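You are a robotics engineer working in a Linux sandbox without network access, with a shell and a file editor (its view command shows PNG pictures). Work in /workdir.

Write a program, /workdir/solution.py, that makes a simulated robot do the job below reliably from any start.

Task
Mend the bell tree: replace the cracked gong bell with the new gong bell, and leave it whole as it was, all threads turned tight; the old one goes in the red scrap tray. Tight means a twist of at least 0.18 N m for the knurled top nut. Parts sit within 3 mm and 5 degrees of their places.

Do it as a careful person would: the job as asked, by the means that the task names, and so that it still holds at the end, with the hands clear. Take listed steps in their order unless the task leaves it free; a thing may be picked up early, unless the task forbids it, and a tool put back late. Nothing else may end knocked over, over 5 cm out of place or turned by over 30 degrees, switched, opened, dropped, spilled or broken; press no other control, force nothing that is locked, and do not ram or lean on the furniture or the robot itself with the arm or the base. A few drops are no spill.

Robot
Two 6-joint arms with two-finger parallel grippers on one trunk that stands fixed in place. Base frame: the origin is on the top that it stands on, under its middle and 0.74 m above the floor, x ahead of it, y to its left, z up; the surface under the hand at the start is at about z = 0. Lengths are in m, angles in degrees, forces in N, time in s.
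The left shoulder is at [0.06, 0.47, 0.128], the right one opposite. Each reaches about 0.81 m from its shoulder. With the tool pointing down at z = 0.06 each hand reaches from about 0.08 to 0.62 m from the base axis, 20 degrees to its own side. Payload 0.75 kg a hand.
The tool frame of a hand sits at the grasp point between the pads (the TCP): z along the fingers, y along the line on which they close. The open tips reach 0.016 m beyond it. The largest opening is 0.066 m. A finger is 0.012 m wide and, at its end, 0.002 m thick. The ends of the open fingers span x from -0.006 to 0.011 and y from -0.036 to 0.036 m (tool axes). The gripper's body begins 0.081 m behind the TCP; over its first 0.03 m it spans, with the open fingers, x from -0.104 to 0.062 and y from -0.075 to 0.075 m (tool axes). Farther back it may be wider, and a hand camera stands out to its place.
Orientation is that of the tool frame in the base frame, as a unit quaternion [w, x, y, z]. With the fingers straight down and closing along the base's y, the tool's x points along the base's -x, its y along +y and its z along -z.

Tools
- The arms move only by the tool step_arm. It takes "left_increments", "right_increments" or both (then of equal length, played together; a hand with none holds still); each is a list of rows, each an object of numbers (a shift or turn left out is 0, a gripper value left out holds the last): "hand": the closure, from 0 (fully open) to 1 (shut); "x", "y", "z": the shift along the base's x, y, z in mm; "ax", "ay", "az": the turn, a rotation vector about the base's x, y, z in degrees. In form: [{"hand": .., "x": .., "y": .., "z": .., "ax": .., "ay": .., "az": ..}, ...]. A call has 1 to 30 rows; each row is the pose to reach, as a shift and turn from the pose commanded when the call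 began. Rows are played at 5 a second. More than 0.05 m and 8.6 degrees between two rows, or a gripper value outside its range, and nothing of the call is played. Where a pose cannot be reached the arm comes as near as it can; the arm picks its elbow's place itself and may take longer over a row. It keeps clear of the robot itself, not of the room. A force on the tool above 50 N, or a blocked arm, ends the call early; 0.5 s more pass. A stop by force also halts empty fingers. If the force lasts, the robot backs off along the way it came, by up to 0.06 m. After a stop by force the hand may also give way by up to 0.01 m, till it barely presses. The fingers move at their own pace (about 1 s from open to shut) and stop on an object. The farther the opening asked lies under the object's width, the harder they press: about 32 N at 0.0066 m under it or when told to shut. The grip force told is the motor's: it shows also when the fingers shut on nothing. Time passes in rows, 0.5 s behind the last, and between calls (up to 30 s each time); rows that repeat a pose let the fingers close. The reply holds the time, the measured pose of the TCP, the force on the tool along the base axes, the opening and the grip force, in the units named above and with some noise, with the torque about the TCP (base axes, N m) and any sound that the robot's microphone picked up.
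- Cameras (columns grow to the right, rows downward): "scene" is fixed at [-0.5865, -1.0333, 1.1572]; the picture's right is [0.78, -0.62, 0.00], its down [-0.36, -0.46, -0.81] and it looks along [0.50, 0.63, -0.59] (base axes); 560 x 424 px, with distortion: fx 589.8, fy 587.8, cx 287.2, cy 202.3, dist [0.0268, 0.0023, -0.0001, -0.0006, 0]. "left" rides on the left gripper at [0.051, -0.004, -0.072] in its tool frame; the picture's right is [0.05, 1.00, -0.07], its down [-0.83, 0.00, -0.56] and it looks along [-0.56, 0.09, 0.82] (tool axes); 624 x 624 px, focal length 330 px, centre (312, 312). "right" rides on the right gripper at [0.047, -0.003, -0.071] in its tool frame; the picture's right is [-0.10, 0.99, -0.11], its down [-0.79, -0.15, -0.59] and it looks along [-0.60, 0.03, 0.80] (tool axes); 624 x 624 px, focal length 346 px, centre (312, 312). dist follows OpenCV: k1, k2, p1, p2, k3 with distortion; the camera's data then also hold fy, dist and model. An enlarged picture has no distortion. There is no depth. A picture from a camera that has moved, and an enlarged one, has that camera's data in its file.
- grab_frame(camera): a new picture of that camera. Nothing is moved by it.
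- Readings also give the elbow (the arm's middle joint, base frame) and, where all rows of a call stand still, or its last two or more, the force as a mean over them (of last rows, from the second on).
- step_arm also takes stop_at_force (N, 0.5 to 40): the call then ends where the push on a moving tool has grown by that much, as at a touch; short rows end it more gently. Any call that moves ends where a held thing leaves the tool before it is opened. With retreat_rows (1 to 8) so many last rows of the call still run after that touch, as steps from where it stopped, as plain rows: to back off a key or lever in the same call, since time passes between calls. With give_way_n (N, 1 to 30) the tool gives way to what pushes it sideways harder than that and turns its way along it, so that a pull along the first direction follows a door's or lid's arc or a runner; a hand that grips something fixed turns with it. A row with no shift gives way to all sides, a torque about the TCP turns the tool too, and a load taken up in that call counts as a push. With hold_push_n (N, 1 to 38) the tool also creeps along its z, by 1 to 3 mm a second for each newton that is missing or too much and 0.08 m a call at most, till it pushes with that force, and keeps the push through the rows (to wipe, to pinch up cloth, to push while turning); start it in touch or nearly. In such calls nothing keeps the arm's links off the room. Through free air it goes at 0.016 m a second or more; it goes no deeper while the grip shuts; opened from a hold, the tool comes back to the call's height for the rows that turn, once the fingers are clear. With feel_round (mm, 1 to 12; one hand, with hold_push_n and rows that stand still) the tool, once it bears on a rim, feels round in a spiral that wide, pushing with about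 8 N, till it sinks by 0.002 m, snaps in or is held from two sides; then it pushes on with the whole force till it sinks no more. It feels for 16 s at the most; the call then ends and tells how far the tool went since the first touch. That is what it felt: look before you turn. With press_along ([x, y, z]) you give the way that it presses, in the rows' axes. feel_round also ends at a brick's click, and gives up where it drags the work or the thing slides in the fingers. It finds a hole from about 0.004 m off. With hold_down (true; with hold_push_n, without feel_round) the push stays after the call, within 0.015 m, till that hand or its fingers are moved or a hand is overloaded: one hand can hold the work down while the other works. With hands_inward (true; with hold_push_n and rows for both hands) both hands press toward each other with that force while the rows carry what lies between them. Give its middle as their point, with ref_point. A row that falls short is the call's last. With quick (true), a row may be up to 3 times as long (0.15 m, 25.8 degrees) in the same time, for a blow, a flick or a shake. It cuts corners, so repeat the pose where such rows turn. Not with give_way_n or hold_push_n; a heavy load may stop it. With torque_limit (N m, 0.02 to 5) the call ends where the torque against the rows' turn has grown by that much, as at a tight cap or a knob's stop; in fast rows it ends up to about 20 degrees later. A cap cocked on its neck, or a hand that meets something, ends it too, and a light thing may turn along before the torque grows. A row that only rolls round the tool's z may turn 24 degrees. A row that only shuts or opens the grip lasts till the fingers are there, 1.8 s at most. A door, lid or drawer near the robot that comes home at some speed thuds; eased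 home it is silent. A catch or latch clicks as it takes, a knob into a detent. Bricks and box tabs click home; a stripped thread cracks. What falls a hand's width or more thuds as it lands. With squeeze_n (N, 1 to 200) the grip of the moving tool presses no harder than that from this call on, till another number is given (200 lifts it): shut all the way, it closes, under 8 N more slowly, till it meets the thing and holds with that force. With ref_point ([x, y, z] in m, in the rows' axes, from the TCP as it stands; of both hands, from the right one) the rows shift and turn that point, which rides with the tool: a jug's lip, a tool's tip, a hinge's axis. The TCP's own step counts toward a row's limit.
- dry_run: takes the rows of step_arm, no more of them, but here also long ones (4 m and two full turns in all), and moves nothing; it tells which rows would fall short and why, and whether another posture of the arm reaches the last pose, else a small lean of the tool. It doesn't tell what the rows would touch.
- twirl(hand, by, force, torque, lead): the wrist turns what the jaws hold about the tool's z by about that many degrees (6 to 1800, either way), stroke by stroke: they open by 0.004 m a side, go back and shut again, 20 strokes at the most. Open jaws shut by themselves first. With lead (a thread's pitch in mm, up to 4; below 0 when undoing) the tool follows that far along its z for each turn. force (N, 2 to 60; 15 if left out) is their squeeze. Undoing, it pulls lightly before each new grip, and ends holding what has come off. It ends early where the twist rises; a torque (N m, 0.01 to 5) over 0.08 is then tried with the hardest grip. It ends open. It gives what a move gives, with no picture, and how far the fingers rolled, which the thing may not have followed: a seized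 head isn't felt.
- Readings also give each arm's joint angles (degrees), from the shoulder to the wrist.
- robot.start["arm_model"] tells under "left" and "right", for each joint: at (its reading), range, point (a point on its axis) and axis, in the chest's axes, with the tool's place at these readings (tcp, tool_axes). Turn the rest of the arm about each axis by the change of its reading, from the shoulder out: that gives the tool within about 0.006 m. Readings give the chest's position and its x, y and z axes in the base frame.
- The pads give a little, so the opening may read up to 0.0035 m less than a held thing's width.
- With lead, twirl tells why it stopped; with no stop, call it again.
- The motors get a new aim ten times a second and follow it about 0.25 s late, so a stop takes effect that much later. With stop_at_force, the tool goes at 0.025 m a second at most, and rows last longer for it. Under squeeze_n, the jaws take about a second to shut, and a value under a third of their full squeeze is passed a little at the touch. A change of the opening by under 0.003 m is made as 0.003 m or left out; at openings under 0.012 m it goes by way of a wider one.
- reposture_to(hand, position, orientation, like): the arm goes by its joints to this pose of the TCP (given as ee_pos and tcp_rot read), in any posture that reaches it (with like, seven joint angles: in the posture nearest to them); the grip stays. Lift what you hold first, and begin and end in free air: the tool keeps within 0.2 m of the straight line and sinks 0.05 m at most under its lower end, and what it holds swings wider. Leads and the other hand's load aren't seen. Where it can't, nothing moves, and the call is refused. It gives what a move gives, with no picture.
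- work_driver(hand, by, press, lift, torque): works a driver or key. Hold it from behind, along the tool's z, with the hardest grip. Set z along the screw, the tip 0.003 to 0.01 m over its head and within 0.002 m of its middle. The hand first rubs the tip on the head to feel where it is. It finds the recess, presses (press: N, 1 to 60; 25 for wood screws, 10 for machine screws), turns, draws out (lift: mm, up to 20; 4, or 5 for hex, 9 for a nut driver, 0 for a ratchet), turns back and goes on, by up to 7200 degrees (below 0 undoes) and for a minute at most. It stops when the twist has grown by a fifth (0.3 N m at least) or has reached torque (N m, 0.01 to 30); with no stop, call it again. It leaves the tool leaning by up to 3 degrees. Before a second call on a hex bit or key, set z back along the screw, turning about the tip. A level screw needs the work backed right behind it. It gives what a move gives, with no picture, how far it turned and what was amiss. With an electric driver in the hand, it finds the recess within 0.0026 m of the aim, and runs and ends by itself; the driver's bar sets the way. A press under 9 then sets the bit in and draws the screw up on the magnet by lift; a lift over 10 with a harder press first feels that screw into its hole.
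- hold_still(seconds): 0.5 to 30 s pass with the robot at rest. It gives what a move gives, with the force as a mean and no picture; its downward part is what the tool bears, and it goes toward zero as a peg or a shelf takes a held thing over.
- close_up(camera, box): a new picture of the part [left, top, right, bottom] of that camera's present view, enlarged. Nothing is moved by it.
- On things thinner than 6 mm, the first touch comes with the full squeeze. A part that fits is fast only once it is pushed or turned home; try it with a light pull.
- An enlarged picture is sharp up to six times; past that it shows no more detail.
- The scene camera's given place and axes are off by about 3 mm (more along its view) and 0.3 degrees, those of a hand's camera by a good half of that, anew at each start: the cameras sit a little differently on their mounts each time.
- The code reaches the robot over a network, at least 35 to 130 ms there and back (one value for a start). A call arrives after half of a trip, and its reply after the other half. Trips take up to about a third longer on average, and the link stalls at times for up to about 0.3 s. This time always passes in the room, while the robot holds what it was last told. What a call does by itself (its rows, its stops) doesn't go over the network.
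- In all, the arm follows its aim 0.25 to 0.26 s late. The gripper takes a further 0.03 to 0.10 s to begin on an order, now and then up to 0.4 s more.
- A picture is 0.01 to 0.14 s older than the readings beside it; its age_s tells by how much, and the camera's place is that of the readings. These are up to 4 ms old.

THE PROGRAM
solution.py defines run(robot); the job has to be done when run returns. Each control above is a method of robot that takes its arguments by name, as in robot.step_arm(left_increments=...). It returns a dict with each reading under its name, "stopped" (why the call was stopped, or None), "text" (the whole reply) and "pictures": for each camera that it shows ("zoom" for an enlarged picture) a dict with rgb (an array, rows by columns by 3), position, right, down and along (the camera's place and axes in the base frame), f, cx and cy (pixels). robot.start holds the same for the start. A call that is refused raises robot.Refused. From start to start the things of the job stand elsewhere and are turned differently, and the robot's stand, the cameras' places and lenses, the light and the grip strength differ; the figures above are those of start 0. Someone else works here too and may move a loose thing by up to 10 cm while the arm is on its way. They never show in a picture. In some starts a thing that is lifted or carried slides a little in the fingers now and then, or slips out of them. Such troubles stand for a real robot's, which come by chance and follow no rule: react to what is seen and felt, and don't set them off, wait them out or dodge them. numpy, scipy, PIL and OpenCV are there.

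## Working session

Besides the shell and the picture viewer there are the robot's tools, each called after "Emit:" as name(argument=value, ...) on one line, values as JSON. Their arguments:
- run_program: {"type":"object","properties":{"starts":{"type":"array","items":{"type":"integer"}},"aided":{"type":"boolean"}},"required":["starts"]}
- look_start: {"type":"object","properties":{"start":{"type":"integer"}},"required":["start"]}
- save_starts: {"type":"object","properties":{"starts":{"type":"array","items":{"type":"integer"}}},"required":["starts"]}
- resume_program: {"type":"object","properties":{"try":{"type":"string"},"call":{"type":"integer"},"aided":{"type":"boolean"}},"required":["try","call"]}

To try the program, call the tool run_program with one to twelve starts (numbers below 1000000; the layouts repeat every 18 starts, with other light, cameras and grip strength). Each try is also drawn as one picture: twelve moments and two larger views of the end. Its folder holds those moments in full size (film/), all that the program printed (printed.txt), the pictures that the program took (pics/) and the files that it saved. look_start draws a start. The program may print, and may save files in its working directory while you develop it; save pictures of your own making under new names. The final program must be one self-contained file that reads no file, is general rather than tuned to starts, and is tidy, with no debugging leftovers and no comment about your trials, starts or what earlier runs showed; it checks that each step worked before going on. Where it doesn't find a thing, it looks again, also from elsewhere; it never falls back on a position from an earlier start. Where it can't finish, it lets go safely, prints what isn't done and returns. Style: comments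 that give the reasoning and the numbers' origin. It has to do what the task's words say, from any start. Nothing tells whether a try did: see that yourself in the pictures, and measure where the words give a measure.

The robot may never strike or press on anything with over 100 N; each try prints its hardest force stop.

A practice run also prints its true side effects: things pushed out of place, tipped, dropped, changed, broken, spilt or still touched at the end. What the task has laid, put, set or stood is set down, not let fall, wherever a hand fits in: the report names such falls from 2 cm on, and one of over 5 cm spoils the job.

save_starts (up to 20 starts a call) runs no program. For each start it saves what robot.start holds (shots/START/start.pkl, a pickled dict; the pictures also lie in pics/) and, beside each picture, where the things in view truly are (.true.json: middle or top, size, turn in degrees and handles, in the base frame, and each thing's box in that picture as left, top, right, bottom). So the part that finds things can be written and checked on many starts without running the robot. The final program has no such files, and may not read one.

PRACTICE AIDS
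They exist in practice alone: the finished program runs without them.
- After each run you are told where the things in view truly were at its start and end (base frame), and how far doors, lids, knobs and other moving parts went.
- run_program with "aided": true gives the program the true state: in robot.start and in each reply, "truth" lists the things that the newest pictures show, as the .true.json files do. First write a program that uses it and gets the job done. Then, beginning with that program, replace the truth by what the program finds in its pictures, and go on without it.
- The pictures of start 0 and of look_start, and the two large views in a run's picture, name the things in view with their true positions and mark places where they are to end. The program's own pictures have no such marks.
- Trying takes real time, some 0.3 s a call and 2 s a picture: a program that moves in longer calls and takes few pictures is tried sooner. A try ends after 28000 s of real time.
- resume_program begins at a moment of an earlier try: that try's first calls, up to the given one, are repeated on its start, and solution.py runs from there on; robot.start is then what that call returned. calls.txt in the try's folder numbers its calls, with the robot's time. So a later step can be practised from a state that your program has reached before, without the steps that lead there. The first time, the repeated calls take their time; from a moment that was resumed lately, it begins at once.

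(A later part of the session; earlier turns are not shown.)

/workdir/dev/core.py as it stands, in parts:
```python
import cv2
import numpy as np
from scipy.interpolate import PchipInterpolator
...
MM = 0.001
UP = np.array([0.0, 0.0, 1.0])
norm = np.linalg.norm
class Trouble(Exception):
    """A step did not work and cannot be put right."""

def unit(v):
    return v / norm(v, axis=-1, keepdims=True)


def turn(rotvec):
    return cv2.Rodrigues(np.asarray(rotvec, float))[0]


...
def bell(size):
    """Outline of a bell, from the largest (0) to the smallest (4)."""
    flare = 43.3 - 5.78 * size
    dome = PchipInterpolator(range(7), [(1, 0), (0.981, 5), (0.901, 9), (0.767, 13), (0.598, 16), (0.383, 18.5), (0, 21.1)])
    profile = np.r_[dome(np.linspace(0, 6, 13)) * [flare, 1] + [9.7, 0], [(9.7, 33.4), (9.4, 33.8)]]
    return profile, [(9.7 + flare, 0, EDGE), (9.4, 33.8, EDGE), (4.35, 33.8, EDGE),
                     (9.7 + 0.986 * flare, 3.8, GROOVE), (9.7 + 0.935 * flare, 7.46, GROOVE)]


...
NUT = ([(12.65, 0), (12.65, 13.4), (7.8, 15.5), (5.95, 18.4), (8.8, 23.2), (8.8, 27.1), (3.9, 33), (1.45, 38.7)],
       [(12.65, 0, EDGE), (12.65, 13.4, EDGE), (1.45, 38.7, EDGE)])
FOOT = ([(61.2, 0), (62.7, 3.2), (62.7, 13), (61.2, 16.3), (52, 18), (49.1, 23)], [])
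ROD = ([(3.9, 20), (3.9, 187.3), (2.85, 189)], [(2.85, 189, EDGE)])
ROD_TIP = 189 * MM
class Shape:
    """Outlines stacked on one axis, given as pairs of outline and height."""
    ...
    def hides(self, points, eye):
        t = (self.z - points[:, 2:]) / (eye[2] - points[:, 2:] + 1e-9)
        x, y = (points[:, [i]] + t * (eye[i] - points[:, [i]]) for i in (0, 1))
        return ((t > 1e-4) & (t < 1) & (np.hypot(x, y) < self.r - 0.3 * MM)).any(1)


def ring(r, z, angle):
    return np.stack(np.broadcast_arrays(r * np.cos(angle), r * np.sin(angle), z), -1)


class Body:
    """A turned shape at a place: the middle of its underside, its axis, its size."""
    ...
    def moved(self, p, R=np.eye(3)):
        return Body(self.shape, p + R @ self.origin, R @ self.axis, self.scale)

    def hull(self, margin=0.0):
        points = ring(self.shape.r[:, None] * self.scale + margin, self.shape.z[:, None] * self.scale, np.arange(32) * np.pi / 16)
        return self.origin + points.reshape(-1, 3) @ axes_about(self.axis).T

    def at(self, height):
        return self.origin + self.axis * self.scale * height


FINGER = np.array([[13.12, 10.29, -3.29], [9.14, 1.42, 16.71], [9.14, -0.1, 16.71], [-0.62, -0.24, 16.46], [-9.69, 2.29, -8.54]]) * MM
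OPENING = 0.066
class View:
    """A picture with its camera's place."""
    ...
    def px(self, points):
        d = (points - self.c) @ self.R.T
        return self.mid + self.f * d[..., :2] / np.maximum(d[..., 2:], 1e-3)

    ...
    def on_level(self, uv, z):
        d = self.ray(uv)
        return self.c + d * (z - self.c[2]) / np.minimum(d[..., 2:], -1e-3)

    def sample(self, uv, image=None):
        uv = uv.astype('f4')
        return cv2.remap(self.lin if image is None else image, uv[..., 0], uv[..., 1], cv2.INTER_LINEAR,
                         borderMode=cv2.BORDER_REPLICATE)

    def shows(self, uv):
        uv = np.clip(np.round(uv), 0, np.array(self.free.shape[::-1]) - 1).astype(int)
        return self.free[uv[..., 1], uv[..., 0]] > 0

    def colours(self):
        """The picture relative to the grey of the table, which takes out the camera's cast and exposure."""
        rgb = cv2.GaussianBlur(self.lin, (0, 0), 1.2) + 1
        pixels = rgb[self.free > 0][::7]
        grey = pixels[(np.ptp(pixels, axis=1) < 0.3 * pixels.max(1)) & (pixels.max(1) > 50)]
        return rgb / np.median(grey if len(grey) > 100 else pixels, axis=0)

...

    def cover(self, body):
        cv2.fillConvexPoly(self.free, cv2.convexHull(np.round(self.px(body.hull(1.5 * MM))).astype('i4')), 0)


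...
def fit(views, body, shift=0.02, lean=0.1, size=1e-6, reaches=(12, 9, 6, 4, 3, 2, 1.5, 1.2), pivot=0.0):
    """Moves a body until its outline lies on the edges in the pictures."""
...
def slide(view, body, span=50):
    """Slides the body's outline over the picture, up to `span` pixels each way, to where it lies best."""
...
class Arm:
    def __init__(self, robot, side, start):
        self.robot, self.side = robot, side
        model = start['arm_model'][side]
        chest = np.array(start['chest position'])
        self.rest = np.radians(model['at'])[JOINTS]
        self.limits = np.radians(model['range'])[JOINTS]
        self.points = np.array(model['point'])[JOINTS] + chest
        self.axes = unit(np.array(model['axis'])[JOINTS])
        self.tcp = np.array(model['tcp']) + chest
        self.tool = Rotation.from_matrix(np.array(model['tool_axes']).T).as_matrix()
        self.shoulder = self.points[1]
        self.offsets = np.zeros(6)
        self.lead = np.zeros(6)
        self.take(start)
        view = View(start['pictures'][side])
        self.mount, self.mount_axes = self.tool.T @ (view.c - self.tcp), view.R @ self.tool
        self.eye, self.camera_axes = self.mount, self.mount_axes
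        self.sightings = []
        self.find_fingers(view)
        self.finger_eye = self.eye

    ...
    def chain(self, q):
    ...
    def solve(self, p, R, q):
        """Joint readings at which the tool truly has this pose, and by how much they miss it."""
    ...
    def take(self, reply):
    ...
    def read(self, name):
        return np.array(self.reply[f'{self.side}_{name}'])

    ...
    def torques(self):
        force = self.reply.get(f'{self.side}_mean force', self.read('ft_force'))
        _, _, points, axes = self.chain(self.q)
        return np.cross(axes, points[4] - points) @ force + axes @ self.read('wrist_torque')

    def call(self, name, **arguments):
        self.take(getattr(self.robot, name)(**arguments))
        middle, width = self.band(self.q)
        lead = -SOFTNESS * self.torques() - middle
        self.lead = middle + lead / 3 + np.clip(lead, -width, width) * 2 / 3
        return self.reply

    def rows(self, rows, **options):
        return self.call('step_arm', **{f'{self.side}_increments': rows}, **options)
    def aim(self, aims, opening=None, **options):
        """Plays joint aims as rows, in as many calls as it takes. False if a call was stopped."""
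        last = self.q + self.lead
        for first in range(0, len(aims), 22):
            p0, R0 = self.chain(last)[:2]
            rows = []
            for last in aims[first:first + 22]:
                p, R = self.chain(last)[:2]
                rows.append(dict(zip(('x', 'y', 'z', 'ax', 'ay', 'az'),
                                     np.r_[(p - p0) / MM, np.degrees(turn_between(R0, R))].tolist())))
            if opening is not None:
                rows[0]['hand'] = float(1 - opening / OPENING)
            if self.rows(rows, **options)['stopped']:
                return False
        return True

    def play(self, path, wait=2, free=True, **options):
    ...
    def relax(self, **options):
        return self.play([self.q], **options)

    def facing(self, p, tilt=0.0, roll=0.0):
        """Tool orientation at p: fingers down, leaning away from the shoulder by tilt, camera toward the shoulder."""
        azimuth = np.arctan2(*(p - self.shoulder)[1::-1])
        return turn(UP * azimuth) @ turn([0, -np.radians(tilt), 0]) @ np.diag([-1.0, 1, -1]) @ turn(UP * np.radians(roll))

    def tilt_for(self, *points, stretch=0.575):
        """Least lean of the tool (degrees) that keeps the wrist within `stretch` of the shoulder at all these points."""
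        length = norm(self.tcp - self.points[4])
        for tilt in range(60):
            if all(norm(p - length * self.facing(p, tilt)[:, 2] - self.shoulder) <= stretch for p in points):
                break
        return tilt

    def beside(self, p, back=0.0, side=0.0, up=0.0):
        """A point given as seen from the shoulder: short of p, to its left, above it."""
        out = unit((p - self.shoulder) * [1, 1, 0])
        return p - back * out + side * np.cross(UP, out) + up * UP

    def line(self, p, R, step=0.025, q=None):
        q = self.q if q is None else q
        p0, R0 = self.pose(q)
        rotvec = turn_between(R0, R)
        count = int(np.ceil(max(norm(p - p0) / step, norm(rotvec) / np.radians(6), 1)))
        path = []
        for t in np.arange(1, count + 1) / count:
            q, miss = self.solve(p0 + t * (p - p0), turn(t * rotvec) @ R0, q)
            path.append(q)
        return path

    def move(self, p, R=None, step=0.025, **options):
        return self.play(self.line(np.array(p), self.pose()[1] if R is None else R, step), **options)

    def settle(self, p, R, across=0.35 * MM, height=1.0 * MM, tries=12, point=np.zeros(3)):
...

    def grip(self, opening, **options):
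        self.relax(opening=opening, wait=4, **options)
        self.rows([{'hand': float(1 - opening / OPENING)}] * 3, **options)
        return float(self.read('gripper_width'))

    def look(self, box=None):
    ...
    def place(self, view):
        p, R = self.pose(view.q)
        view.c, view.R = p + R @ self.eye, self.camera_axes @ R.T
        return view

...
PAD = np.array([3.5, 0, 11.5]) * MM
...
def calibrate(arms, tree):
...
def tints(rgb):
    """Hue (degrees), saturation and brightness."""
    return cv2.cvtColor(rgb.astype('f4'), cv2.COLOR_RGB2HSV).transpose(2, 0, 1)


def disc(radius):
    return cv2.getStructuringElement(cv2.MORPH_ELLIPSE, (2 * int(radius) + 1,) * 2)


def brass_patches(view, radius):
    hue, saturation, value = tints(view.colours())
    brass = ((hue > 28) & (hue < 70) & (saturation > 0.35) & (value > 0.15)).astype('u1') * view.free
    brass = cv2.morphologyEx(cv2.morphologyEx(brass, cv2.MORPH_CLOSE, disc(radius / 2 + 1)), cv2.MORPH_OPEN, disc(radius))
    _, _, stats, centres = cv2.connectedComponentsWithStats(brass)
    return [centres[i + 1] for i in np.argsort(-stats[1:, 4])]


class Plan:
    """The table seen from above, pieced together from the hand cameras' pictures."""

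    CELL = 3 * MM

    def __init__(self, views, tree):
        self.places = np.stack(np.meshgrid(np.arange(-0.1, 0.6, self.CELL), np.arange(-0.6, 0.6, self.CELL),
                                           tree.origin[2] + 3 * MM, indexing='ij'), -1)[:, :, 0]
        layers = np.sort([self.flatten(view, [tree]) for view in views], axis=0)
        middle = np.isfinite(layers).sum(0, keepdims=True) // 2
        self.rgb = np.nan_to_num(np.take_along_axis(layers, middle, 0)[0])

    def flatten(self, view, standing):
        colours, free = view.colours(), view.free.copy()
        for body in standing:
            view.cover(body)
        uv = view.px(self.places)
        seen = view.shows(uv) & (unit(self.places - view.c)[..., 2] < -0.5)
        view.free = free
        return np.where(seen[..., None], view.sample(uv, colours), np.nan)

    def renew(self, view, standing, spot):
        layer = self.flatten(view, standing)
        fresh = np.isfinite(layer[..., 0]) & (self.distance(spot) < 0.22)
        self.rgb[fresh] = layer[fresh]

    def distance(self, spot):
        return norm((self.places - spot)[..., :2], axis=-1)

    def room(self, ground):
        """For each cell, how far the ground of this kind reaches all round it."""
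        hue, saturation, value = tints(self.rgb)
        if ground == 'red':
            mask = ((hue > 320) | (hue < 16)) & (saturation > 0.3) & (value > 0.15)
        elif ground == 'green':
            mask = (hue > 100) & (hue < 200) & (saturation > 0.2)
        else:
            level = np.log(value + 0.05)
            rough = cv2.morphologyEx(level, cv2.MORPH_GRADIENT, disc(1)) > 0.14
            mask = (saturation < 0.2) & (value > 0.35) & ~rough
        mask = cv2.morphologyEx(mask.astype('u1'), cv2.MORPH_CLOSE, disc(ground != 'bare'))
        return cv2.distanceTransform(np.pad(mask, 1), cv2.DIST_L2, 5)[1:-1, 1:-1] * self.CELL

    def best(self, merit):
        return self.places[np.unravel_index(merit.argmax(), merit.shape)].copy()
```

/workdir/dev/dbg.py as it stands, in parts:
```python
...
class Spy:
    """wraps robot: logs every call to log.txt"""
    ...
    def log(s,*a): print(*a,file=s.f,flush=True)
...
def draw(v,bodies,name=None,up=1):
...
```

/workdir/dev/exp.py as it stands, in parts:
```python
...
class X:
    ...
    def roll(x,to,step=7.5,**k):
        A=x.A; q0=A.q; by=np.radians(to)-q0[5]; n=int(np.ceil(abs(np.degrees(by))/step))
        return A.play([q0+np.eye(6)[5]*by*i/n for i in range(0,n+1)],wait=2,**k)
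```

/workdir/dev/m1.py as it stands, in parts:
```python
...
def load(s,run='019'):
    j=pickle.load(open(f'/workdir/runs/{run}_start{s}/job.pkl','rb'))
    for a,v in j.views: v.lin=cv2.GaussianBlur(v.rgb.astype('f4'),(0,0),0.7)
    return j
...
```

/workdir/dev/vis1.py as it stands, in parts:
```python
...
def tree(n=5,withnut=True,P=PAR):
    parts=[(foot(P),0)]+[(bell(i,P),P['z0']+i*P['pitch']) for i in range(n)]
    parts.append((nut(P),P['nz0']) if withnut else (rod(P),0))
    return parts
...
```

View /tmp/a.png

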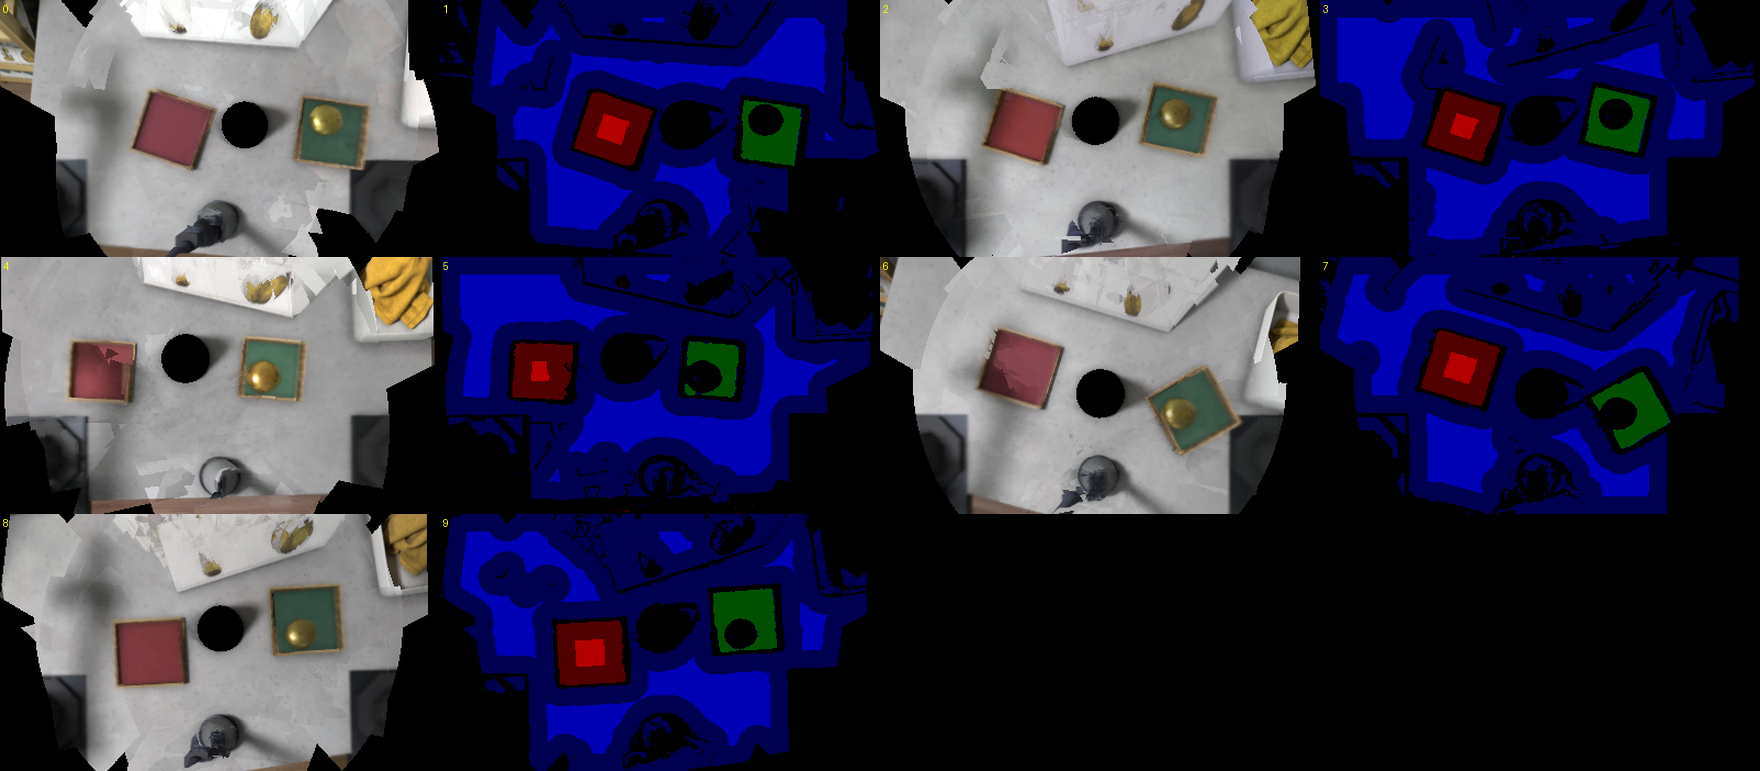

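```bash
cd /workdir && python3 - <<'E'
s=open('/workdir/dev/core.py').read()
s=s[:s.index('class Plan:')]+'''class Plan:
    """The table seen from above: each cell's ground, by the vote of the pictures that show it."""

    CELL = 3 * MM
    BARE, RED, GREEN = range(3)

    def __init__(self, views, tree):
        self.places = np.stack(np.meshgrid(np.arange(-0.1, 0.6, self.CELL), np.arange(-0.6, 0.6, self.CELL),
                                           tree.origin[2] + 3 * MM, indexing='ij'), -1)[:, :, 0]
        self.votes = sum(self.flatten(view, [tree]) for view in views)

    def flatten(self, view, standing):
        uv = view.px(self.places)
        hue, saturation, value = tints(view.sample(uv, view.colours()))
        step = cv2.morphologyEx(np.log(value + 0.05), cv2.MORPH_GRADIENT, disc(1))
        bare = (saturation < 0.2) & (value > 0.35) & (cv2.dilate(step, disc(1)) < 0.14)
        red = ((hue > 320) | (hue < 16)) & (saturation > 0.3)
        green = (hue > 100) & (hue < 200) & (saturation > 0.2)
        seen = view.without(*standing).shows(uv) & (unit(self.places - view.c)[..., 2] < -0.5)
        return np.where(np.dstack([bare, red, green]), 1, -1) * seen[..., None]

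    def renew(self, view, standing, spot):
        votes = self.flatten(view, standing)
        fresh = votes.any(2) & (self.distance(spot) < 0.22)
        self.votes[fresh] = votes[fresh]

    def distance(self, spot):
        return norm((self.places - spot)[..., :2], axis=-1)

    def room(self, ground):
        """For each cell, how far the ground of this kind reaches all round it."""
        mask = cv2.medianBlur((self.votes[..., ground] > 0).astype('u1'), 3)
        return cv2.distanceTransform(np.pad(mask, 1), cv2.DIST_L2, 5)[1:-1, 1:-1] * self.CELL

    def best(self, merit):
        return self.places[np.unravel_index(merit.argmax(), merit.shape)].copy()
'''
s=s.replace("""    def cover(self, body):
        cv2.fillConvexPoly(self.free, cv2.convexHull(np.round(self.px(body.hull(1.5 * MM))).astype('i4')), 0)
""","""    def without(self, *bodies):
        rest = copy.copy(self)
        rest.free = self.free.copy()
        for body in bodies:
            outline = np.clip(np.round(self.px(body.hull(1.5 * MM))), -9999, 9999).astype('i4')
            cv2.fillConvexPoly(rest.free, cv2.convexHull(outline), 0)
        return rest
""").replace("import cv2\n","import copy\n\nimport cv2\n",1)
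s=s.replace('''def unit(v):''','''class Slipped(Trouble):
    """A part is not in the fingers as it should be. It has to be looked for and taken anew."""


def unit(v):''',1)
s=s.replace('''        last = self.q + self.lead
        for first in range(0, len(aims), 22):
''','''        last = self.q + self.lead
        aims = [*np.linspace(last, aims[0], int(np.abs(aims[0] - last).sum() / np.radians(4)) + 2)[1:-1], *aims]
        for first in range(0, len(aims), 22):
''')
s=s.replace('''        return self.reply

    def rows''','''        if self.held and self.read('gripper_width') < 0.012:
            self.held = None
            raise Slipped('a part left the fingers')
        return self.reply

    def rows''')
s=s.replace("        self.sightings = []\n","        self.sightings = []\n        self.held = None\n")
s=s.replace('''            path.append(q)
        return path
''','''            if miss > 0.02:
                raise Trouble(f'the {self.side} arm cannot reach {np.round(p, 2)}')
            path.append(q)
        return path
''')
s=s.replace('''    def grip(self, opening''','''    def roll(self, to, rise=0.0, step=7.5):
        """Rolls the hand about its own axis to this reading of the last joint, rising as it goes."""
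        p, R = self.pose()
        goal = self.solve(p + rise * UP, R, self.q)[0].copy()
        goal[5] = np.radians(to)
        self.play(np.linspace(self.q, goal, int(abs(to - np.degrees(self.q[5])) / step) + 2))

    def grip(self, opening''')
open('/workdir/dev/core.py','w').write(s)
E
cat > dev/job.py <<'E'
from core import *
import dbg
LOG=print
SHOW=lambda *a: None
SURVEY = [(0.12, 0, 0.29, 5, 0), (0.03, 0.03, 0.28, 0, 50), (0.03, -0.03, 0.28, 0, -50), (0.02, 0, 0.265, 0, 0),
          (0.10, 0.07, 0.25, 15, 0), (0.17, 0.0, 0.17, 20, 0), (0.16, -0.02, 0.22, 35, 0), (0.08, -0.08, 0.25, 5, 0)]
LOOKOUTS = [(0.28, 0), (0.28, -0.2), (0.28, 0.2), (0.12, -0.15), (0.12, 0.15), (0.4, -0.1), (0.4, 0.1), (0.33, -0.35), (0.33, 0.35)]
PITCH = 1.25 * MM
STROKE = 155
TRAY_FLOOR = 6 * MM


def flat(v):
    return norm(np.asarray(v)[..., :2], axis=-1)


class Part:
    def __init__(self, name, outline, seat, ledge, neck, mouth):
        self.name, self.outline, self.seat, self.ledge, self.neck, self.mouth = name, outline, seat, ledge, neck, mouth
        self.shape = Shape([(outline, 0)])
        self.radius = self.shape.r.max()
        self.body = None


def gong(name, size):
    return Part(name, bell(size), (37.5 + 27.03 * size) * MM, 21.1 * MM, 19.4 * MM, 6.7 * MM)


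class Job:
    def __init__(self, robot):
        self.arms = [Arm(robot, side, robot.start) for side in ('right', 'left')]
        self.nut = Part('top nut', NUT, 179 * MM, 0.0, 25.3 * MM, 0.0)
        self.stack = [gong(f'{name} bell', size) for size, name in enumerate(('largest', 'large', 'middle', 'small', 'smallest'))]
        self.stack.append(self.nut)
        self.loose = []
        self.tree = Body(None, np.zeros(3))
        self.restack()
        self.views = []
        self.busy = None

    def restack(self):
        rod = [] if self.nut in self.stack else [(ROD, 0)]
        self.tree.shape = Shape([(FOOT, 0)] + rod + [(part.outline, part.seat) for part in self.stack])

    # Getting about

    def clear_height(self, arm):
        return self.tree.at(self.tree.shape.top)[2] + (0.052 if arm.held else 0.035)

    def travel(self, arm, p, R, **options):
        """Goes to a pose by a way that passes over the tree, not through it."""
        if self.busy not in (None, arm):
            self.go_home(self.busy)
        self.busy = arm
        here, attitude = arm.pose()
        near = flat(np.linspace(here, p, 20) - self.tree.origin).min() < 0.19
        level = self.clear_height(arm) if near else self.tree.origin[2] + 0.16
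        path = [arm.q]
        for corner, attitude in ((here, attitude), (p, R)):
            if corner[2] < level - 0.01 and flat(p - here) > 0.03:
                corner = np.r_[corner[:2], level]
                if not arm.held and arm.solve(corner, attitude, path[-1])[1] > MM:
                    attitude = arm.facing(corner, arm.tilt_for(corner))
                path += arm.line(corner, attitude, q=path[-1])
        arm.play(path[1:] + arm.line(p, R, q=path[-1]), **options)

    def go_home(self, arm):
        home = arm.shoulder * [1, 0.94, 0] + [0.2, 0, 0.3]
        self.travel(arm, home, arm.facing(home), wait=0)
        self.busy = None

    def view_from(self, arm, p, tilt=0, roll=0):
        self.travel(arm, p, arm.facing(p, max(tilt, arm.tilt_for(p)), roll))
        view = arm.look()
        self.views.append((arm, view))
        return view

    def arm_for(self, spot):
        """The arm that gets to a spot on the table without reaching across the tree."""
        return min(self.arms, key=lambda arm: 2 * flat(spot - arm.shoulder) - flat(self.tree.origin - arm.shoulder))

    # Looking

    def spot_tree(self, view):
        found = []
        for uv in brass_patches(view, 8)[:4]:
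            for height in (0.08, 0.095, 0.11, 0.125, 0.14):
                body = Body(self.tree.shape, view.on_level(uv, height) - 0.11 * UP, UP, self.tree.scale)
                if flat(body.origin) < 0.6:
                    body = fit([view], slide(view, body), shift=0.05, pivot=0.11)
                    if body.match > 0.3 and body.shown > 0.6 and abs(body.origin[2]) < 0.05:
                        found.append(body)
        return max(found, key=lambda body: body.match, default=None)

    def find_tree(self, arm):
        for x, y in LOOKOUTS:
            spot = np.array([x, y, 0])
            view = self.view_from(arm, arm.beside(spot, back=min(0.25, flat(spot - arm.shoulder) - 0.22), up=0.3), 15)
            seen = self.spot_tree(view)
            SHOW(view, seen, 'spot')
            if seen:
                self.tree.origin[:2] = seen.origin[:2]
                return view, seen
        raise Trouble('the bell tree is not to be seen')

    def see_tree(self, view):
        seen = max((fit([view], guess, lean=0.01, shift=0.005, pivot=0.12) for guess in (self.tree, slide(view, self.tree, 20))),
                   key=lambda body: body.match)
        SHOW(view, seen, 'tree')
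        LOG('tree', round(seen.match, 2), round(seen.shown, 2), (seen.at(ROD_TIP) - self.tree.at(ROD_TIP)) / MM, seen.axis[:2] * 57)
        return seen

    def survey(self):
        for arm in self.arms:
            self.go_home(arm)
        for arm in self.arms[::-1]:
            view, seen = self.find_tree(arm)
            for pose in [None] + SURVEY:
                if pose:
                    view = self.view_from(arm, arm.beside(self.tree.origin * [1, 1, 0], *pose[:3]), *pose[3:])
                    seen = fit([view], slide(view, self.tree), pivot=0.12)
                arm.sightings.append((view, view.R @ (seen.at(0.12) - view.c) / seen.scale, view.R @ seen.axis))
                r = calibrate([arm], self.tree)
                LOG('cal', round(seen.match, 2), self.tree.origin * 1000, round(self.tree.scale, 4), np.degrees(arm.offsets))
            for i, (view, _, _) in enumerate(arm.sightings):
                seen = fit([view], self.tree, pivot=0.12, reaches=(4, 3, 2, 1.5, 1.2))
                arm.sightings[i] = (view, view.R @ (seen.at(0.12) - view.c) / seen.scale, view.R @ seen.axis)
            for x, y in ((0.33, 0.3), (0.08, 0.26)):
                self.view_from(arm, np.array([x, y * np.sign(arm.shoulder[1]), 0.32]))
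        r = calibrate(self.arms, self.tree)
        LOG('both', self.tree.origin * 1000, round(self.tree.scale, 4), np.abs(r).max(1), r.std(0))
        self.plan = Plan([arm.place(view) for arm, view in self.views], self.tree)

    def cracked_bell(self):
        shades = []
        for arm in self.arms:
            for view, _, _ in arm.sightings:
                shades.append([])
                for part in self.stack[:-1]:
                    band = ring(part.radius, part.seat + 5 * MM, np.arange(60) * np.pi / 30)
                    band = band[~self.tree.shape.hides(band, (view.c - self.tree.origin) / self.tree.scale)]
                    uv = view.px(self.tree.origin + self.tree.scale * band)
                    uv = uv[view.shows(uv)]
                    shades[-1].append(np.median(view.sample(uv[None])[..., 0]) if len(uv) else np.nan)
        LOG('shades', np.nanmedian(shades, axis=0))
        return int(np.nanmedian(shades, axis=0).argmin())

    def spot_part(self, view, part):
        found = []
        others = [other.body for other in self.loose if other is not part]
        view = view.without(self.tree)
        guesses = [view.on_level(uv, self.tree.origin[2] + 0.015) - 0.012 * UP for uv in brass_patches(view, 4)[:6]]
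        for origin in [part.body.origin] + guesses:
            if flat(origin - part.body.origin) < 0.2:
                body = Body(part.shape, origin, UP, self.tree.scale)
                for guess in (body, slide(view, body, 25)):
                    body = fit([view], guess, shift=[0.02, 0.02, 0.004], lean=0.01, pivot=0.015)
                    if (body.match > 0.3 and body.shown > 0.6 and abs(body.origin[2] - self.tree.origin[2]) < 0.015
                            and all(flat(body.origin - other.origin) > 0.025 for other in others)):
                        found.append(body)
        seen = max(found, key=lambda body: body.match - flat(body.origin - part.body.origin), default=None)
        SHOW(view, seen, 'part')
        LOG('part', part.name, seen and (round(seen.match, 2), seen.origin / MM))
        return seen

    def find_part(self, part):
        raise Trouble(f'the {part.name} is not to be seen')

    def see_held(self, arm, view):
        p, R = arm.pose(view.q)
        guesses = [arm.held.moved(p + R @ shift, R) for shift in np.array([[0, 0, 0], [0, 0, 4], [3, 0, 2], [-3, 0, 2]]) * MM]
        seen = max((fit([view], guess, shift=3 * MM, pivot=0.02) for guess in guesses), key=lambda body: body.match)
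        SHOW(view, seen, 'held')
        held = seen.moved(-R.T @ p, R.T)
        LOG('held', round(seen.match, 2), (held.origin - arm.held.origin) / MM, (held.axis - arm.held.axis) * 57, held.origin / MM)
        arm.held = held
        return seen

    # Taking and putting

    def grasp_pose(self, part, body, R, pad=PAD):
        below = ((pad - FINGER) @ R[2]).max()
        return body.at(part.ledge) + (below + 1.5 * MM) * UP - R @ pad

    def shut_on(self, arm, part):
        width = arm.grip(0)
        LOG('width', part.name, width / MM, part.neck * self.tree.scale / MM)
        if abs(width - part.neck * self.tree.scale) > 4 * MM:
            raise Slipped(f'the fingers missed the {part.name}')

    def grasp(self, arm, part, body, R):
        p = self.grasp_pose(part, body, R)
        arm.move(p + 0.015 * UP, R, wait=0, opening=0.045)
        arm.move(p, R, step=0.005)
        LOG('settle', arm.settle(p, R, across=0.6 * MM, point=PAD))
        self.shut_on(arm, part)
        p, R = arm.pose()
        arm.held = body.moved(-R.T @ p, R.T)
        arm.held.origin[1] = 0

    def hover_height(self, part):
        """Height of the tool at which a held part clears the rod."""
        return self.tree.at(ROD_TIP + part.ledge)[2] + 0.028

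    def working_tilt(self, arm, part, *points):
        top = np.r_[self.tree.origin[:2], self.hover_height(part)]
        return arm.tilt_for(top, *points, stretch=0.6 if part is self.nut else 0.58)

    def lift_off(self, arm, part):
        R = arm.facing(self.tree.origin, self.working_tilt(arm, part))
        self.travel(arm, self.tree.at(ROD_TIP) + 0.04 * UP, R, opening=0.05)
        seen = self.see_tree(arm.look())
        self.grasp(arm, part, Body(part.shape, seen.at(part.seat), seen.axis, seen.scale), R)
        self.draw_up(arm, part)

    def draw_up(self, arm, part):
        p, R = arm.pose()
        arm.move(np.r_[p[:2], self.hover_height(part)], R, step=0.005)
        self.stack.remove(part)
        self.restack()
        self.loose.append(part)
        view = arm.look()
        part.body = self.see_held(arm, view)
        self.see_tree(view.without(part.body))

    def pick_up(self, part, arm=None):
        arm = arm or self.arm_for(part.body.origin)
        for height in (0.16, 0.1):
            R = arm.facing(part.body.origin, self.working_tilt(arm, part, part.body.origin + 0.16 * UP))
            self.travel(arm, part.body.origin + 0.04 * UP - (height - 0.04) * R[:, 2], R, opening=OPENING)
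            part.body = self.spot_part(arm.look(), part) or self.find_part(part)
        self.grasp(arm, part, part.body, R)
        arm.move(arm.pose()[0] + 0.04 * UP, R, step=0.01)
        self.see_held(arm, arm.look())

    def placing_pose(self, arm, target, height=0.0):
        """The tool's pose that stands the held part upright with this height of it at the target."""
        R = arm.facing(target, np.degrees(np.arctan2(*-arm.held.axis[[0, 2]])))
        R = turn(np.cross(R @ arm.held.axis, UP)) @ R
        return target - R @ arm.held.at(height), R

    def free_spot(self, arm, part):
        plan = self.plan
        room = plan.room(Plan.BARE) - part.radius
        for other in self.loose:
            if other is not part:
                room = np.minimum(room, plan.distance(other.body.origin) - other.radius - max(part.radius, 0.03))
        reach = plan.distance(arm.shoulder)
        for limit in (plan.distance(self.tree.origin) - 0.15, plan.distance(np.zeros(3)) - 0.15, reach - 0.17, 0.44 - reach,
                      0.4 - plan.places[..., 0]):
            room = np.minimum(room, limit)
        if room.max() < 0.01:
            return None
        return plan.best(np.minimum(room, 0.02) - 0.01 * plan.places[..., 0])

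    def tray_spot(self, arm, part):
        room = self.plan.room(Plan.RED)
        return self.plan.best(room) if room.max() > part.radius else None

    def set_down(self, arm, part, choose, floor=0.0):
        spot = choose(arm, part)
        if spot is None:
            raise Trouble(f'there is no place for the {part.name}')
        spot[2] = self.tree.origin[2] + floor
        LOG('spot', spot / MM)
        p, R = self.placing_pose(arm, spot)
        self.travel(arm, p + 0.03 * UP, R)
        self.see_held(arm, arm.look())
        p, R = self.placing_pose(arm, spot)
        arm.move(p + 0.008 * UP, R, step=0.008, wait=0)
        for depth in np.arange(3, 16, 3) * MM:
            arm.move(p - depth * UP, R, step=0.002)
            LOG('down', depth / MM, (arm.pose()[0] - p) / MM)
            if arm.pose()[0][2] - p[2] + depth > 2.5 * MM:
                break
        part.body = arm.held.moved(*arm.pose())
        self.let_go(arm)
        arm.move(arm.pose()[0] + 0.06 * UP, R, step=0.015)
        part.body = self.spot_part(arm.look(), part) or part.body

    def let_go(self, arm):
        arm.held = None
        arm.relax()
        arm.grip(0.045)

    def thread_on(self, arm, part):
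        side = -0.09 * np.sign(arm.shoulder[1])
        tilt = self.working_tilt(arm, part)
        stage = arm.beside(self.tree.at(ROD_TIP), back=0.01 + 0.002 * tilt, side=side, up=0.01)
        self.travel(arm, *self.placing_pose(arm, stage))
        view = arm.look()
        seen = self.see_tree(view.without(self.see_held(arm, view)))
        tip = seen.at(ROD_TIP)
        arm.move(*self.placing_pose(arm, tip + 0.008 * UP))
        for radius, angle in [(0, 0)] * 2 + [(1.6, a) for a in range(0, 360, 60)] + [(3, a) for a in range(0, 360, 40)]:
            view = arm.look()
            self.see_tree(view.without(self.see_held(arm, view)))
            p, R = self.placing_pose(arm, tip + ring(radius * MM, 0, np.radians(angle)), part.mouth)
            mouth = arm.held.at(part.mouth)
            LOG('settle', arm.settle(p + 3 * MM * UP, R, point=mouth))
            arm.move(p - 7 * MM * UP, R, step=1.5 * MM, wait=3)
            sunk = (tip - arm.held.moved(*arm.pose()).at(part.mouth))
            LOG('sunk', part.name, radius, angle, sunk / MM)
            if sunk[2] > (2 if part is self.nut else 4) * MM:
                return seen
            arm.move(p + 4 * MM * UP, R, step=3 * MM)
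        raise Trouble(f'the {part.name} does not go onto the rod')

    def put_on(self, part):
        arm = self.busy
        seen = self.thread_on(arm, part)
        p, R = self.placing_pose(arm, seen.at(part.seat))
        p[:2] = arm.pose()[0][:2]
        arm.move(p + 5 * MM * UP, R, step=0.004, wait=0)
        arm.move(p - 2 * MM * UP, R, step=0.002)
        LOG('seat', (arm.pose()[0] - p) / MM)
        self.let_go(arm)
        self.loose.remove(part)
        self.stack.append(part)
        self.restack()
        arm.move(np.r_[p[:2], self.clear_height(arm)], R, step=0.015)
        self.see_tree(arm.look())

    # The nut

    def see_nut(self, view):
        rest = Body(Shape([(FOOT, 0)] + [(part.outline, part.seat) for part in self.stack[:-1]]), self.tree.origin, UP, self.tree.scale)
        nut = Body(self.nut.shape, self.tree.at(self.nut.seat), UP, self.tree.scale)
        rest = fit([view.without(nut)], slide(view, rest, 15), lean=0.01, shift=0.005, pivot=0.12)
        guesses = [Body(nut.shape, rest.at(self.nut.seat + rise * MM), rest.axis, rest.scale) for rise in (0, -2, 2, 4)]
        nut = max((fit([view], guess, shift=[MM, MM, 3 * MM], lean=0.005, reaches=(6, 4, 3, 2, 1.5, 1.2)) for guess in guesses), key=lambda body: body.match)
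        self.nut.seat = (nut.origin - rest.origin) @ rest.axis / rest.scale
        SHOW(view, [rest, nut], 'nut')
        LOG('nut', round(rest.match, 2), round(nut.match, 2), 'height', round(self.nut.seat / MM, 2), (nut.origin - self.tree.at(self.nut.seat)) / MM)
        return nut

    def take_nut(self, arm, nut, roll, depth):
        """Shuts the fingers on the nut with the hand rolled this far and the nut's underside this far beyond the grasp point."""
        arm.roll(roll)
        R = arm.pose()[1]
        R = turn(np.cross(R[:, 2], -UP)) @ R
        point = np.array([1.0 * MM, 0, depth])
        LOG('settle', arm.settle(nut.origin - R @ point, R, across=0.5 * MM, point=point))
        self.shut_on(arm, self.nut)

    def undo_nut(self, arm):
        R = arm.facing(self.tree.origin)
        p = self.tree.at(self.nut.seat) + 0.02 * UP
        self.travel(arm, arm.beside(p, back=0.06, up=0.01), R, opening=0.05)
        nut = self.see_nut(arm.look())
        arm.move(nut.origin + 0.02 * UP, R, step=0.015)
        nut = self.see_nut(arm.look())
        self.seated = self.nut.seat
        for stroke in range(16):
            rise = self.nut.seat - self.seated
            self.take_nut(arm, nut, STROKE, (13 if rise < 0.5 * MM else 18) * MM)
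            arm.roll(-STROKE, rise=-0.5 * MM)
            if rise > 4 * MM:
                before = self.nut.seat
                arm.roll(-STROKE, rise=6 * MM)
                nut = self.see_nut(arm.look())
                if self.nut.seat - before > 3 * MM:
                    p, R = arm.pose()
                    arm.held = nut.moved(-R.T @ p, R.T)
                    self.draw_up(arm, self.nut)
                    p = arm.beside(arm.pose()[0], back=0.08)
                    arm.move(p, R)
                    arm.roll(0)
                    return
            self.let_go(arm)
            nut = self.see_nut(arm.look())
        raise Trouble('the top nut does not come off')

    def twist(self, arm):
        return -np.mean([arm.rows([{}]) and arm.torques()[5] for _ in range(4)])

    def do_up_nut(self, arm):
        self.thread_on(arm, self.nut)
        self.loose.remove(self.nut)
        self.stack.append(self.nut)
        self.nut.seat = ROD_TIP - 3.3 * MM
        self.restack()
        arm.roll(-STROKE, rise=-1.5 * MM)
        arm.roll(STROKE, rise=-3 * MM)
        for stroke in range(16):
            self.let_go(arm)
            nut = self.see_nut(arm.look())
            free = (self.nut.seat - self.seated - 0.35 * MM) / PITCH * 360
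            self.take_nut(arm, nut, -STROKE, 13 * MM)
            if free < 60:
                break
            turn_by = min(free, 2 * STROKE)
            arm.roll(turn_by - STROKE, rise=-MM - PITCH * turn_by / 360)
            LOG('twist', self.twist(arm))
        twists = []
        for angle in range(-STROKE + 10, STROKE, 10):
            ax = arm.chain(arm.q + arm.lead)[1][:, 2]
            arm.rows([dict(zip(('ax', 'ay', 'az'), (ax * 10 * j / 3).tolist())) for j in (1, 2, 3)])
            twists.append(self.twist(arm))
            if twists[-1] > 0.3 or len(twists) > 5 and min(twists[-5:]) > 0.15:
                break
        LOG('twists', np.array(twists))
        self.let_go(arm)
        self.see_nut(arm.look())
        arm.move(arm.beside(arm.pose()[0], up=0.01))
        arm.roll(0)
        arm.move(arm.beside(arm.pose()[0], back=0.07))

    def steps(self):
        yield self.survey
        yield self.choose
        yield lambda: self.undo_nut(self.nut_arm)
        yield lambda: self.set_down(self.nut_arm, self.nut, self.free_spot)
        for part in self.above[::-1]:
            arm = next((arm for arm in sorted(self.arms, key=lambda arm: self.working_tilt(arm, part)) if self.free_spot(arm, part) is not None), None)
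            yield lambda: self.lift_off(arm, part)
            yield lambda: self.set_down(arm, part, self.free_spot)
        arm = self.arm_for(self.tray_spot(None, self.old))
        yield lambda: self.lift_off(arm, self.old)
        yield lambda: self.set_down(arm, self.old, self.tray_spot, TRAY_FLOOR)
        for part in [self.new] + self.above:
            yield lambda: self.pick_up(part)
            yield lambda: self.put_on(part)
        yield lambda: self.pick_up(self.nut, self.nut_arm)
        yield lambda: self.do_up_nut(self.nut_arm)
        yield lambda: self.go_home(self.nut_arm)

    def choose(self):
        size = self.cracked_bell()
        self.old, self.above, self.new = self.stack[size], self.stack[size + 1:-1], gong('new bell', size)
        self.new.body = Body(self.new.shape, self.plan.best(self.plan.room(Plan.GREEN)))
        self.loose.append(self.new)
        found = [self.spot_part(view, self.new) for arm, view in self.views[-2:]]
        self.new.body = max(filter(None, found), key=lambda body: body.match, default=self.new.body)
        self.nut_arm = min(self.arms, key=lambda arm: flat(self.tree.origin - arm.shoulder))
E
cat > dev/drv.py <<'E'
import sys; sys.path.insert(0,'/workdir/dev')
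import job, core, dbg, pickle, cv2, traceback, copy, numpy as np
def strip(v): 
    d=dict(v.__dict__); d['lin']=None; return d
def back(v,d):
    v.__dict__.update(d); v.lin=cv2.GaussianBlur(v.rgb.astype('f4'),(0,0),0.7)
def save(j,name):
    rs=[a.robot for a in j.arms]; vs=j.views; j.views=vs[:26]
    for a in j.arms: a.robot=None
    core.View.__getstate__=strip
    pickle.dump(j,open(name,'wb')); del core.View.__getstate__
    for a,r in zip(j.arms,rs): a.robot=r
    j.views=vs
def go(robot,resume=None,stop=99):
    R=dbg.Spy(robot); job.LOG=R.log; n=[0]
    def show(v,b,tag):
        n[0]+=1; dbg.draw(v,b or [],f'v{R.n:04d}_{n[0]}_{tag}.jpg')
    job.SHOW=show; first=0
    if resume:
        core.View.__setstate__=back; j=pickle.load(open(f'/workdir/runs/{resume[0]}/s{resume[1]}.pkl','rb')); del core.View.__setstate__; first=resume[1]
        r=R.hold_still(seconds=0.5)
        for a in j.arms: a.robot=R; a.take(r)
    else: j=job.Job(R)
    try:
        for i,step in enumerate(j.steps()):
            if i<first: continue
            save(j,f's{i}.pkl'); R.log('=== step',i,'after call',R.n)
            if i>=stop: break
            step()
    except Exception: R.log(traceback.format_exc()); print(traceback.format_exc()[-600:])
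E
cat > solution.py <<'E'
import sys; sys.path.insert(0,'/workdir/dev')
import drv
def run(robot): drv.go(robot)
E
df -h /workdir | tail -1; du -sh runs
```

```text
/dev/vda        252G  2.4G   79G   3% /
796M	runs
```

Emit:
run_program(starts=[6,1], aided=true)

```text
start 6: the program ran to its end; ended at 261 s after 115 calls; force stops 0; side effects: tree nut is still touched; tree nut was turned back after it was tightened; picture: runs/020_start6/film.png
truly, at the start (base frame, m): bell tree foot middle [0.256, -0.055, 0.092], turned -81.0 degrees; largest gong bell middle [0.256, -0.055, 0.052], turned -81.0 degrees; large gong bell middle [0.256, -0.055, 0.079], turned -81.0 degrees; new gong bell middle [0.306, -0.264, 0.02], turned -81.0 degrees; small gong bell middle [0.256, -0.055, 0.133], turned -81.0 degrees; smallest gong bell middle [0.256, -0.055, 0.16], turned -81.0 degrees; knurled top nut middle [0.256, -0.055, 0.196], turned -81.0 degrees; cracked gong bell middle [0.256, -0.055, 0.106], turned -81.0 degrees; red scrap tray top [0.257, 0.164, 0.003], turned -94.0 degrees; red scrap tray middle [0.257, 0.164, 0.005], turned -94.0 degrees; spares tray middle [0.287, -0.298, 0.005], turned -79.0 degrees; leaflet middle [0.547, -0.165, 0.13], turned -96.0 degrees
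truly, at the end (base frame, m): bell tree foot middle [0.246, -0.056, 0.092], turned -70.0 degrees; largest gong bell middle [0.246, -0.056, 0.052], turned -70.0 degrees; large gong bell middle [0.246, -0.056, 0.079], turned -70.0 degrees; new gong bell middle [0.306, -0.264, 0.02], turned -81.0 degrees; small gong bell middle [0.246, -0.056, 0.133], turned -70.0 degrees; smallest gong bell middle [0.246, -0.056, 0.16], turned -70.0 degrees; knurled top nut middle [0.246, -0.056, 0.2], turned 39.0 degrees; cracked gong bell middle [0.246, -0.056, 0.106], turned -70.0 degrees; red scrap tray top [0.257, 0.164, 0.003], turned -94.0 degrees; red scrap tray middle [0.257, 0.164, 0.005], turned -94.0 degrees; spares tray middle [0.287, -0.298, 0.005], turned -79.0 degrees; leaflet middle [0.547, -0.165, 0.13], turned -96.0 degrees
dir/dev/job.py", line 412, in <lambda>
    yield lambda: self.undo_nut(self.nut_arm)
                  ~~~~~~~~~~~~~^^^^^^^^^^^^^^
  File "/workdir/dev/job.py", line 356, in undo_nut
    self.take_nut(arm, nut, STROKE, (13 if rise < 0.5 * MM else 18) * MM)
    ~~~~~~~~~~~~~^^^^^^^^^^^^^^^^^^^^^^^^^^^^^^^^^^^^^^^^^^^^^^^^^^^^^^^^
  File "/workdir/dev/job.py", line 344, in take_nut
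    self.shut_on(arm, self.nut)
    ~~~~~~~~~~~~^^^^^^^^^^^^^^^
  File "/workdir/dev/job.py", line 189, in shut_on
    raise Slipped(f'the fingers missed the {part.name}')
core.Slipped: the fingers missed the top nut

start 1: the program ran to its end; ended at 211 s after 105 calls; force stops 0; side effects: tree nut is still touched; tree nut was turned back after it was tightened; picture: runs/020_start1/film.png
truly, at the start (base frame, m): bell tree foot middle [0.294, -0.103, 0.088], turned -100.0 degrees; largest gong bell middle [0.294, -0.103, 0.048], turned -100.0 degrees; large gong bell middle [0.294, -0.103, 0.075], turned -100.0 degrees; new gong bell middle [0.272, -0.318, 0.016], turned -100.0 degrees; small gong bell middle [0.294, -0.103, 0.129], turned -100.0 degrees; smallest gong bell middle [0.294, -0.103, 0.156], turned -100.0 degrees; knurled top nut middle [0.294, -0.103, 0.192], turned -100.0 degrees; cracked gong bell middle [0.294, -0.103, 0.102], turned -100.0 degrees; red scrap tray top [0.246, 0.115, -0.001], turned -89.0 degrees; spares tray middle [0.257, -0.314, 0.001], turned -101.0 degrees; leaflet middle [0.583, -0.148, 0.126], turned -87.0 degrees; red scrap tray middle [0.246, 0.115, 0.001], turned -89.0 degrees
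truly, at the end (base frame, m): bell tree foot middle [0.263, -0.14, 0.101], turned -112.0 degrees; largest gong bell middle [0.271, -0.132, 0.062], turned -112.0 degrees; large gong bell middle [0.266, -0.138, 0.088], turned -112.0 degrees; new gong bell middle [0.272, -0.318, 0.016], turned -100.0 degrees; small gong bell middle [0.255, -0.149, 0.14], turned -112.0 degrees; smallest gong bell middle [0.249, -0.155, 0.166], turned -113.0 degrees; knurled top nut middle [0.242, -0.163, 0.204], turned 114.0 degrees; cracked gong bell middle [0.26, -0.144, 0.114], turned -112.0 degrees; red scrap tray top [0.246, 0.115, -0.001], turned -89.0 degrees; spares tray middle [0.257, -0.314, 0.001], turned -101.0 degrees; leaflet middle [0.583, -0.148, 0.126], turned -87.0 degrees; red scrap tray middle [0.246, 0.115, 0.001], turned -89.0 degrees
^^^^^^^^^^^^^^^^^^^^^^^
  File "/workdir/dev/core.py", line 407, in play
    done = self.aim(aims + aims[-1:] * wait, **options)
  File "/workdir/dev/core.py", line 396, in aim
    if self.rows(rows, **options)['stopped']:
       ~~~~~~~~~^^^^^^^^^^^^^^^^^
  File "/workdir/dev/core.py", line 381, in rows
    return self.call('step_arm', **{f'{self.side}_increments': rows}, **options)
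           ~~~~~~~~~^^^^^^^^^^^^^^^^^^^^^^^^^^^^^^^^^^^^^^^^^^^^^^^^^^^^^^^^^^^^
  File "/workdir/dev/core.py", line 377, in call
    raise Slipped('a part left the fingers')
core.Slipped: a part left the fingers
```

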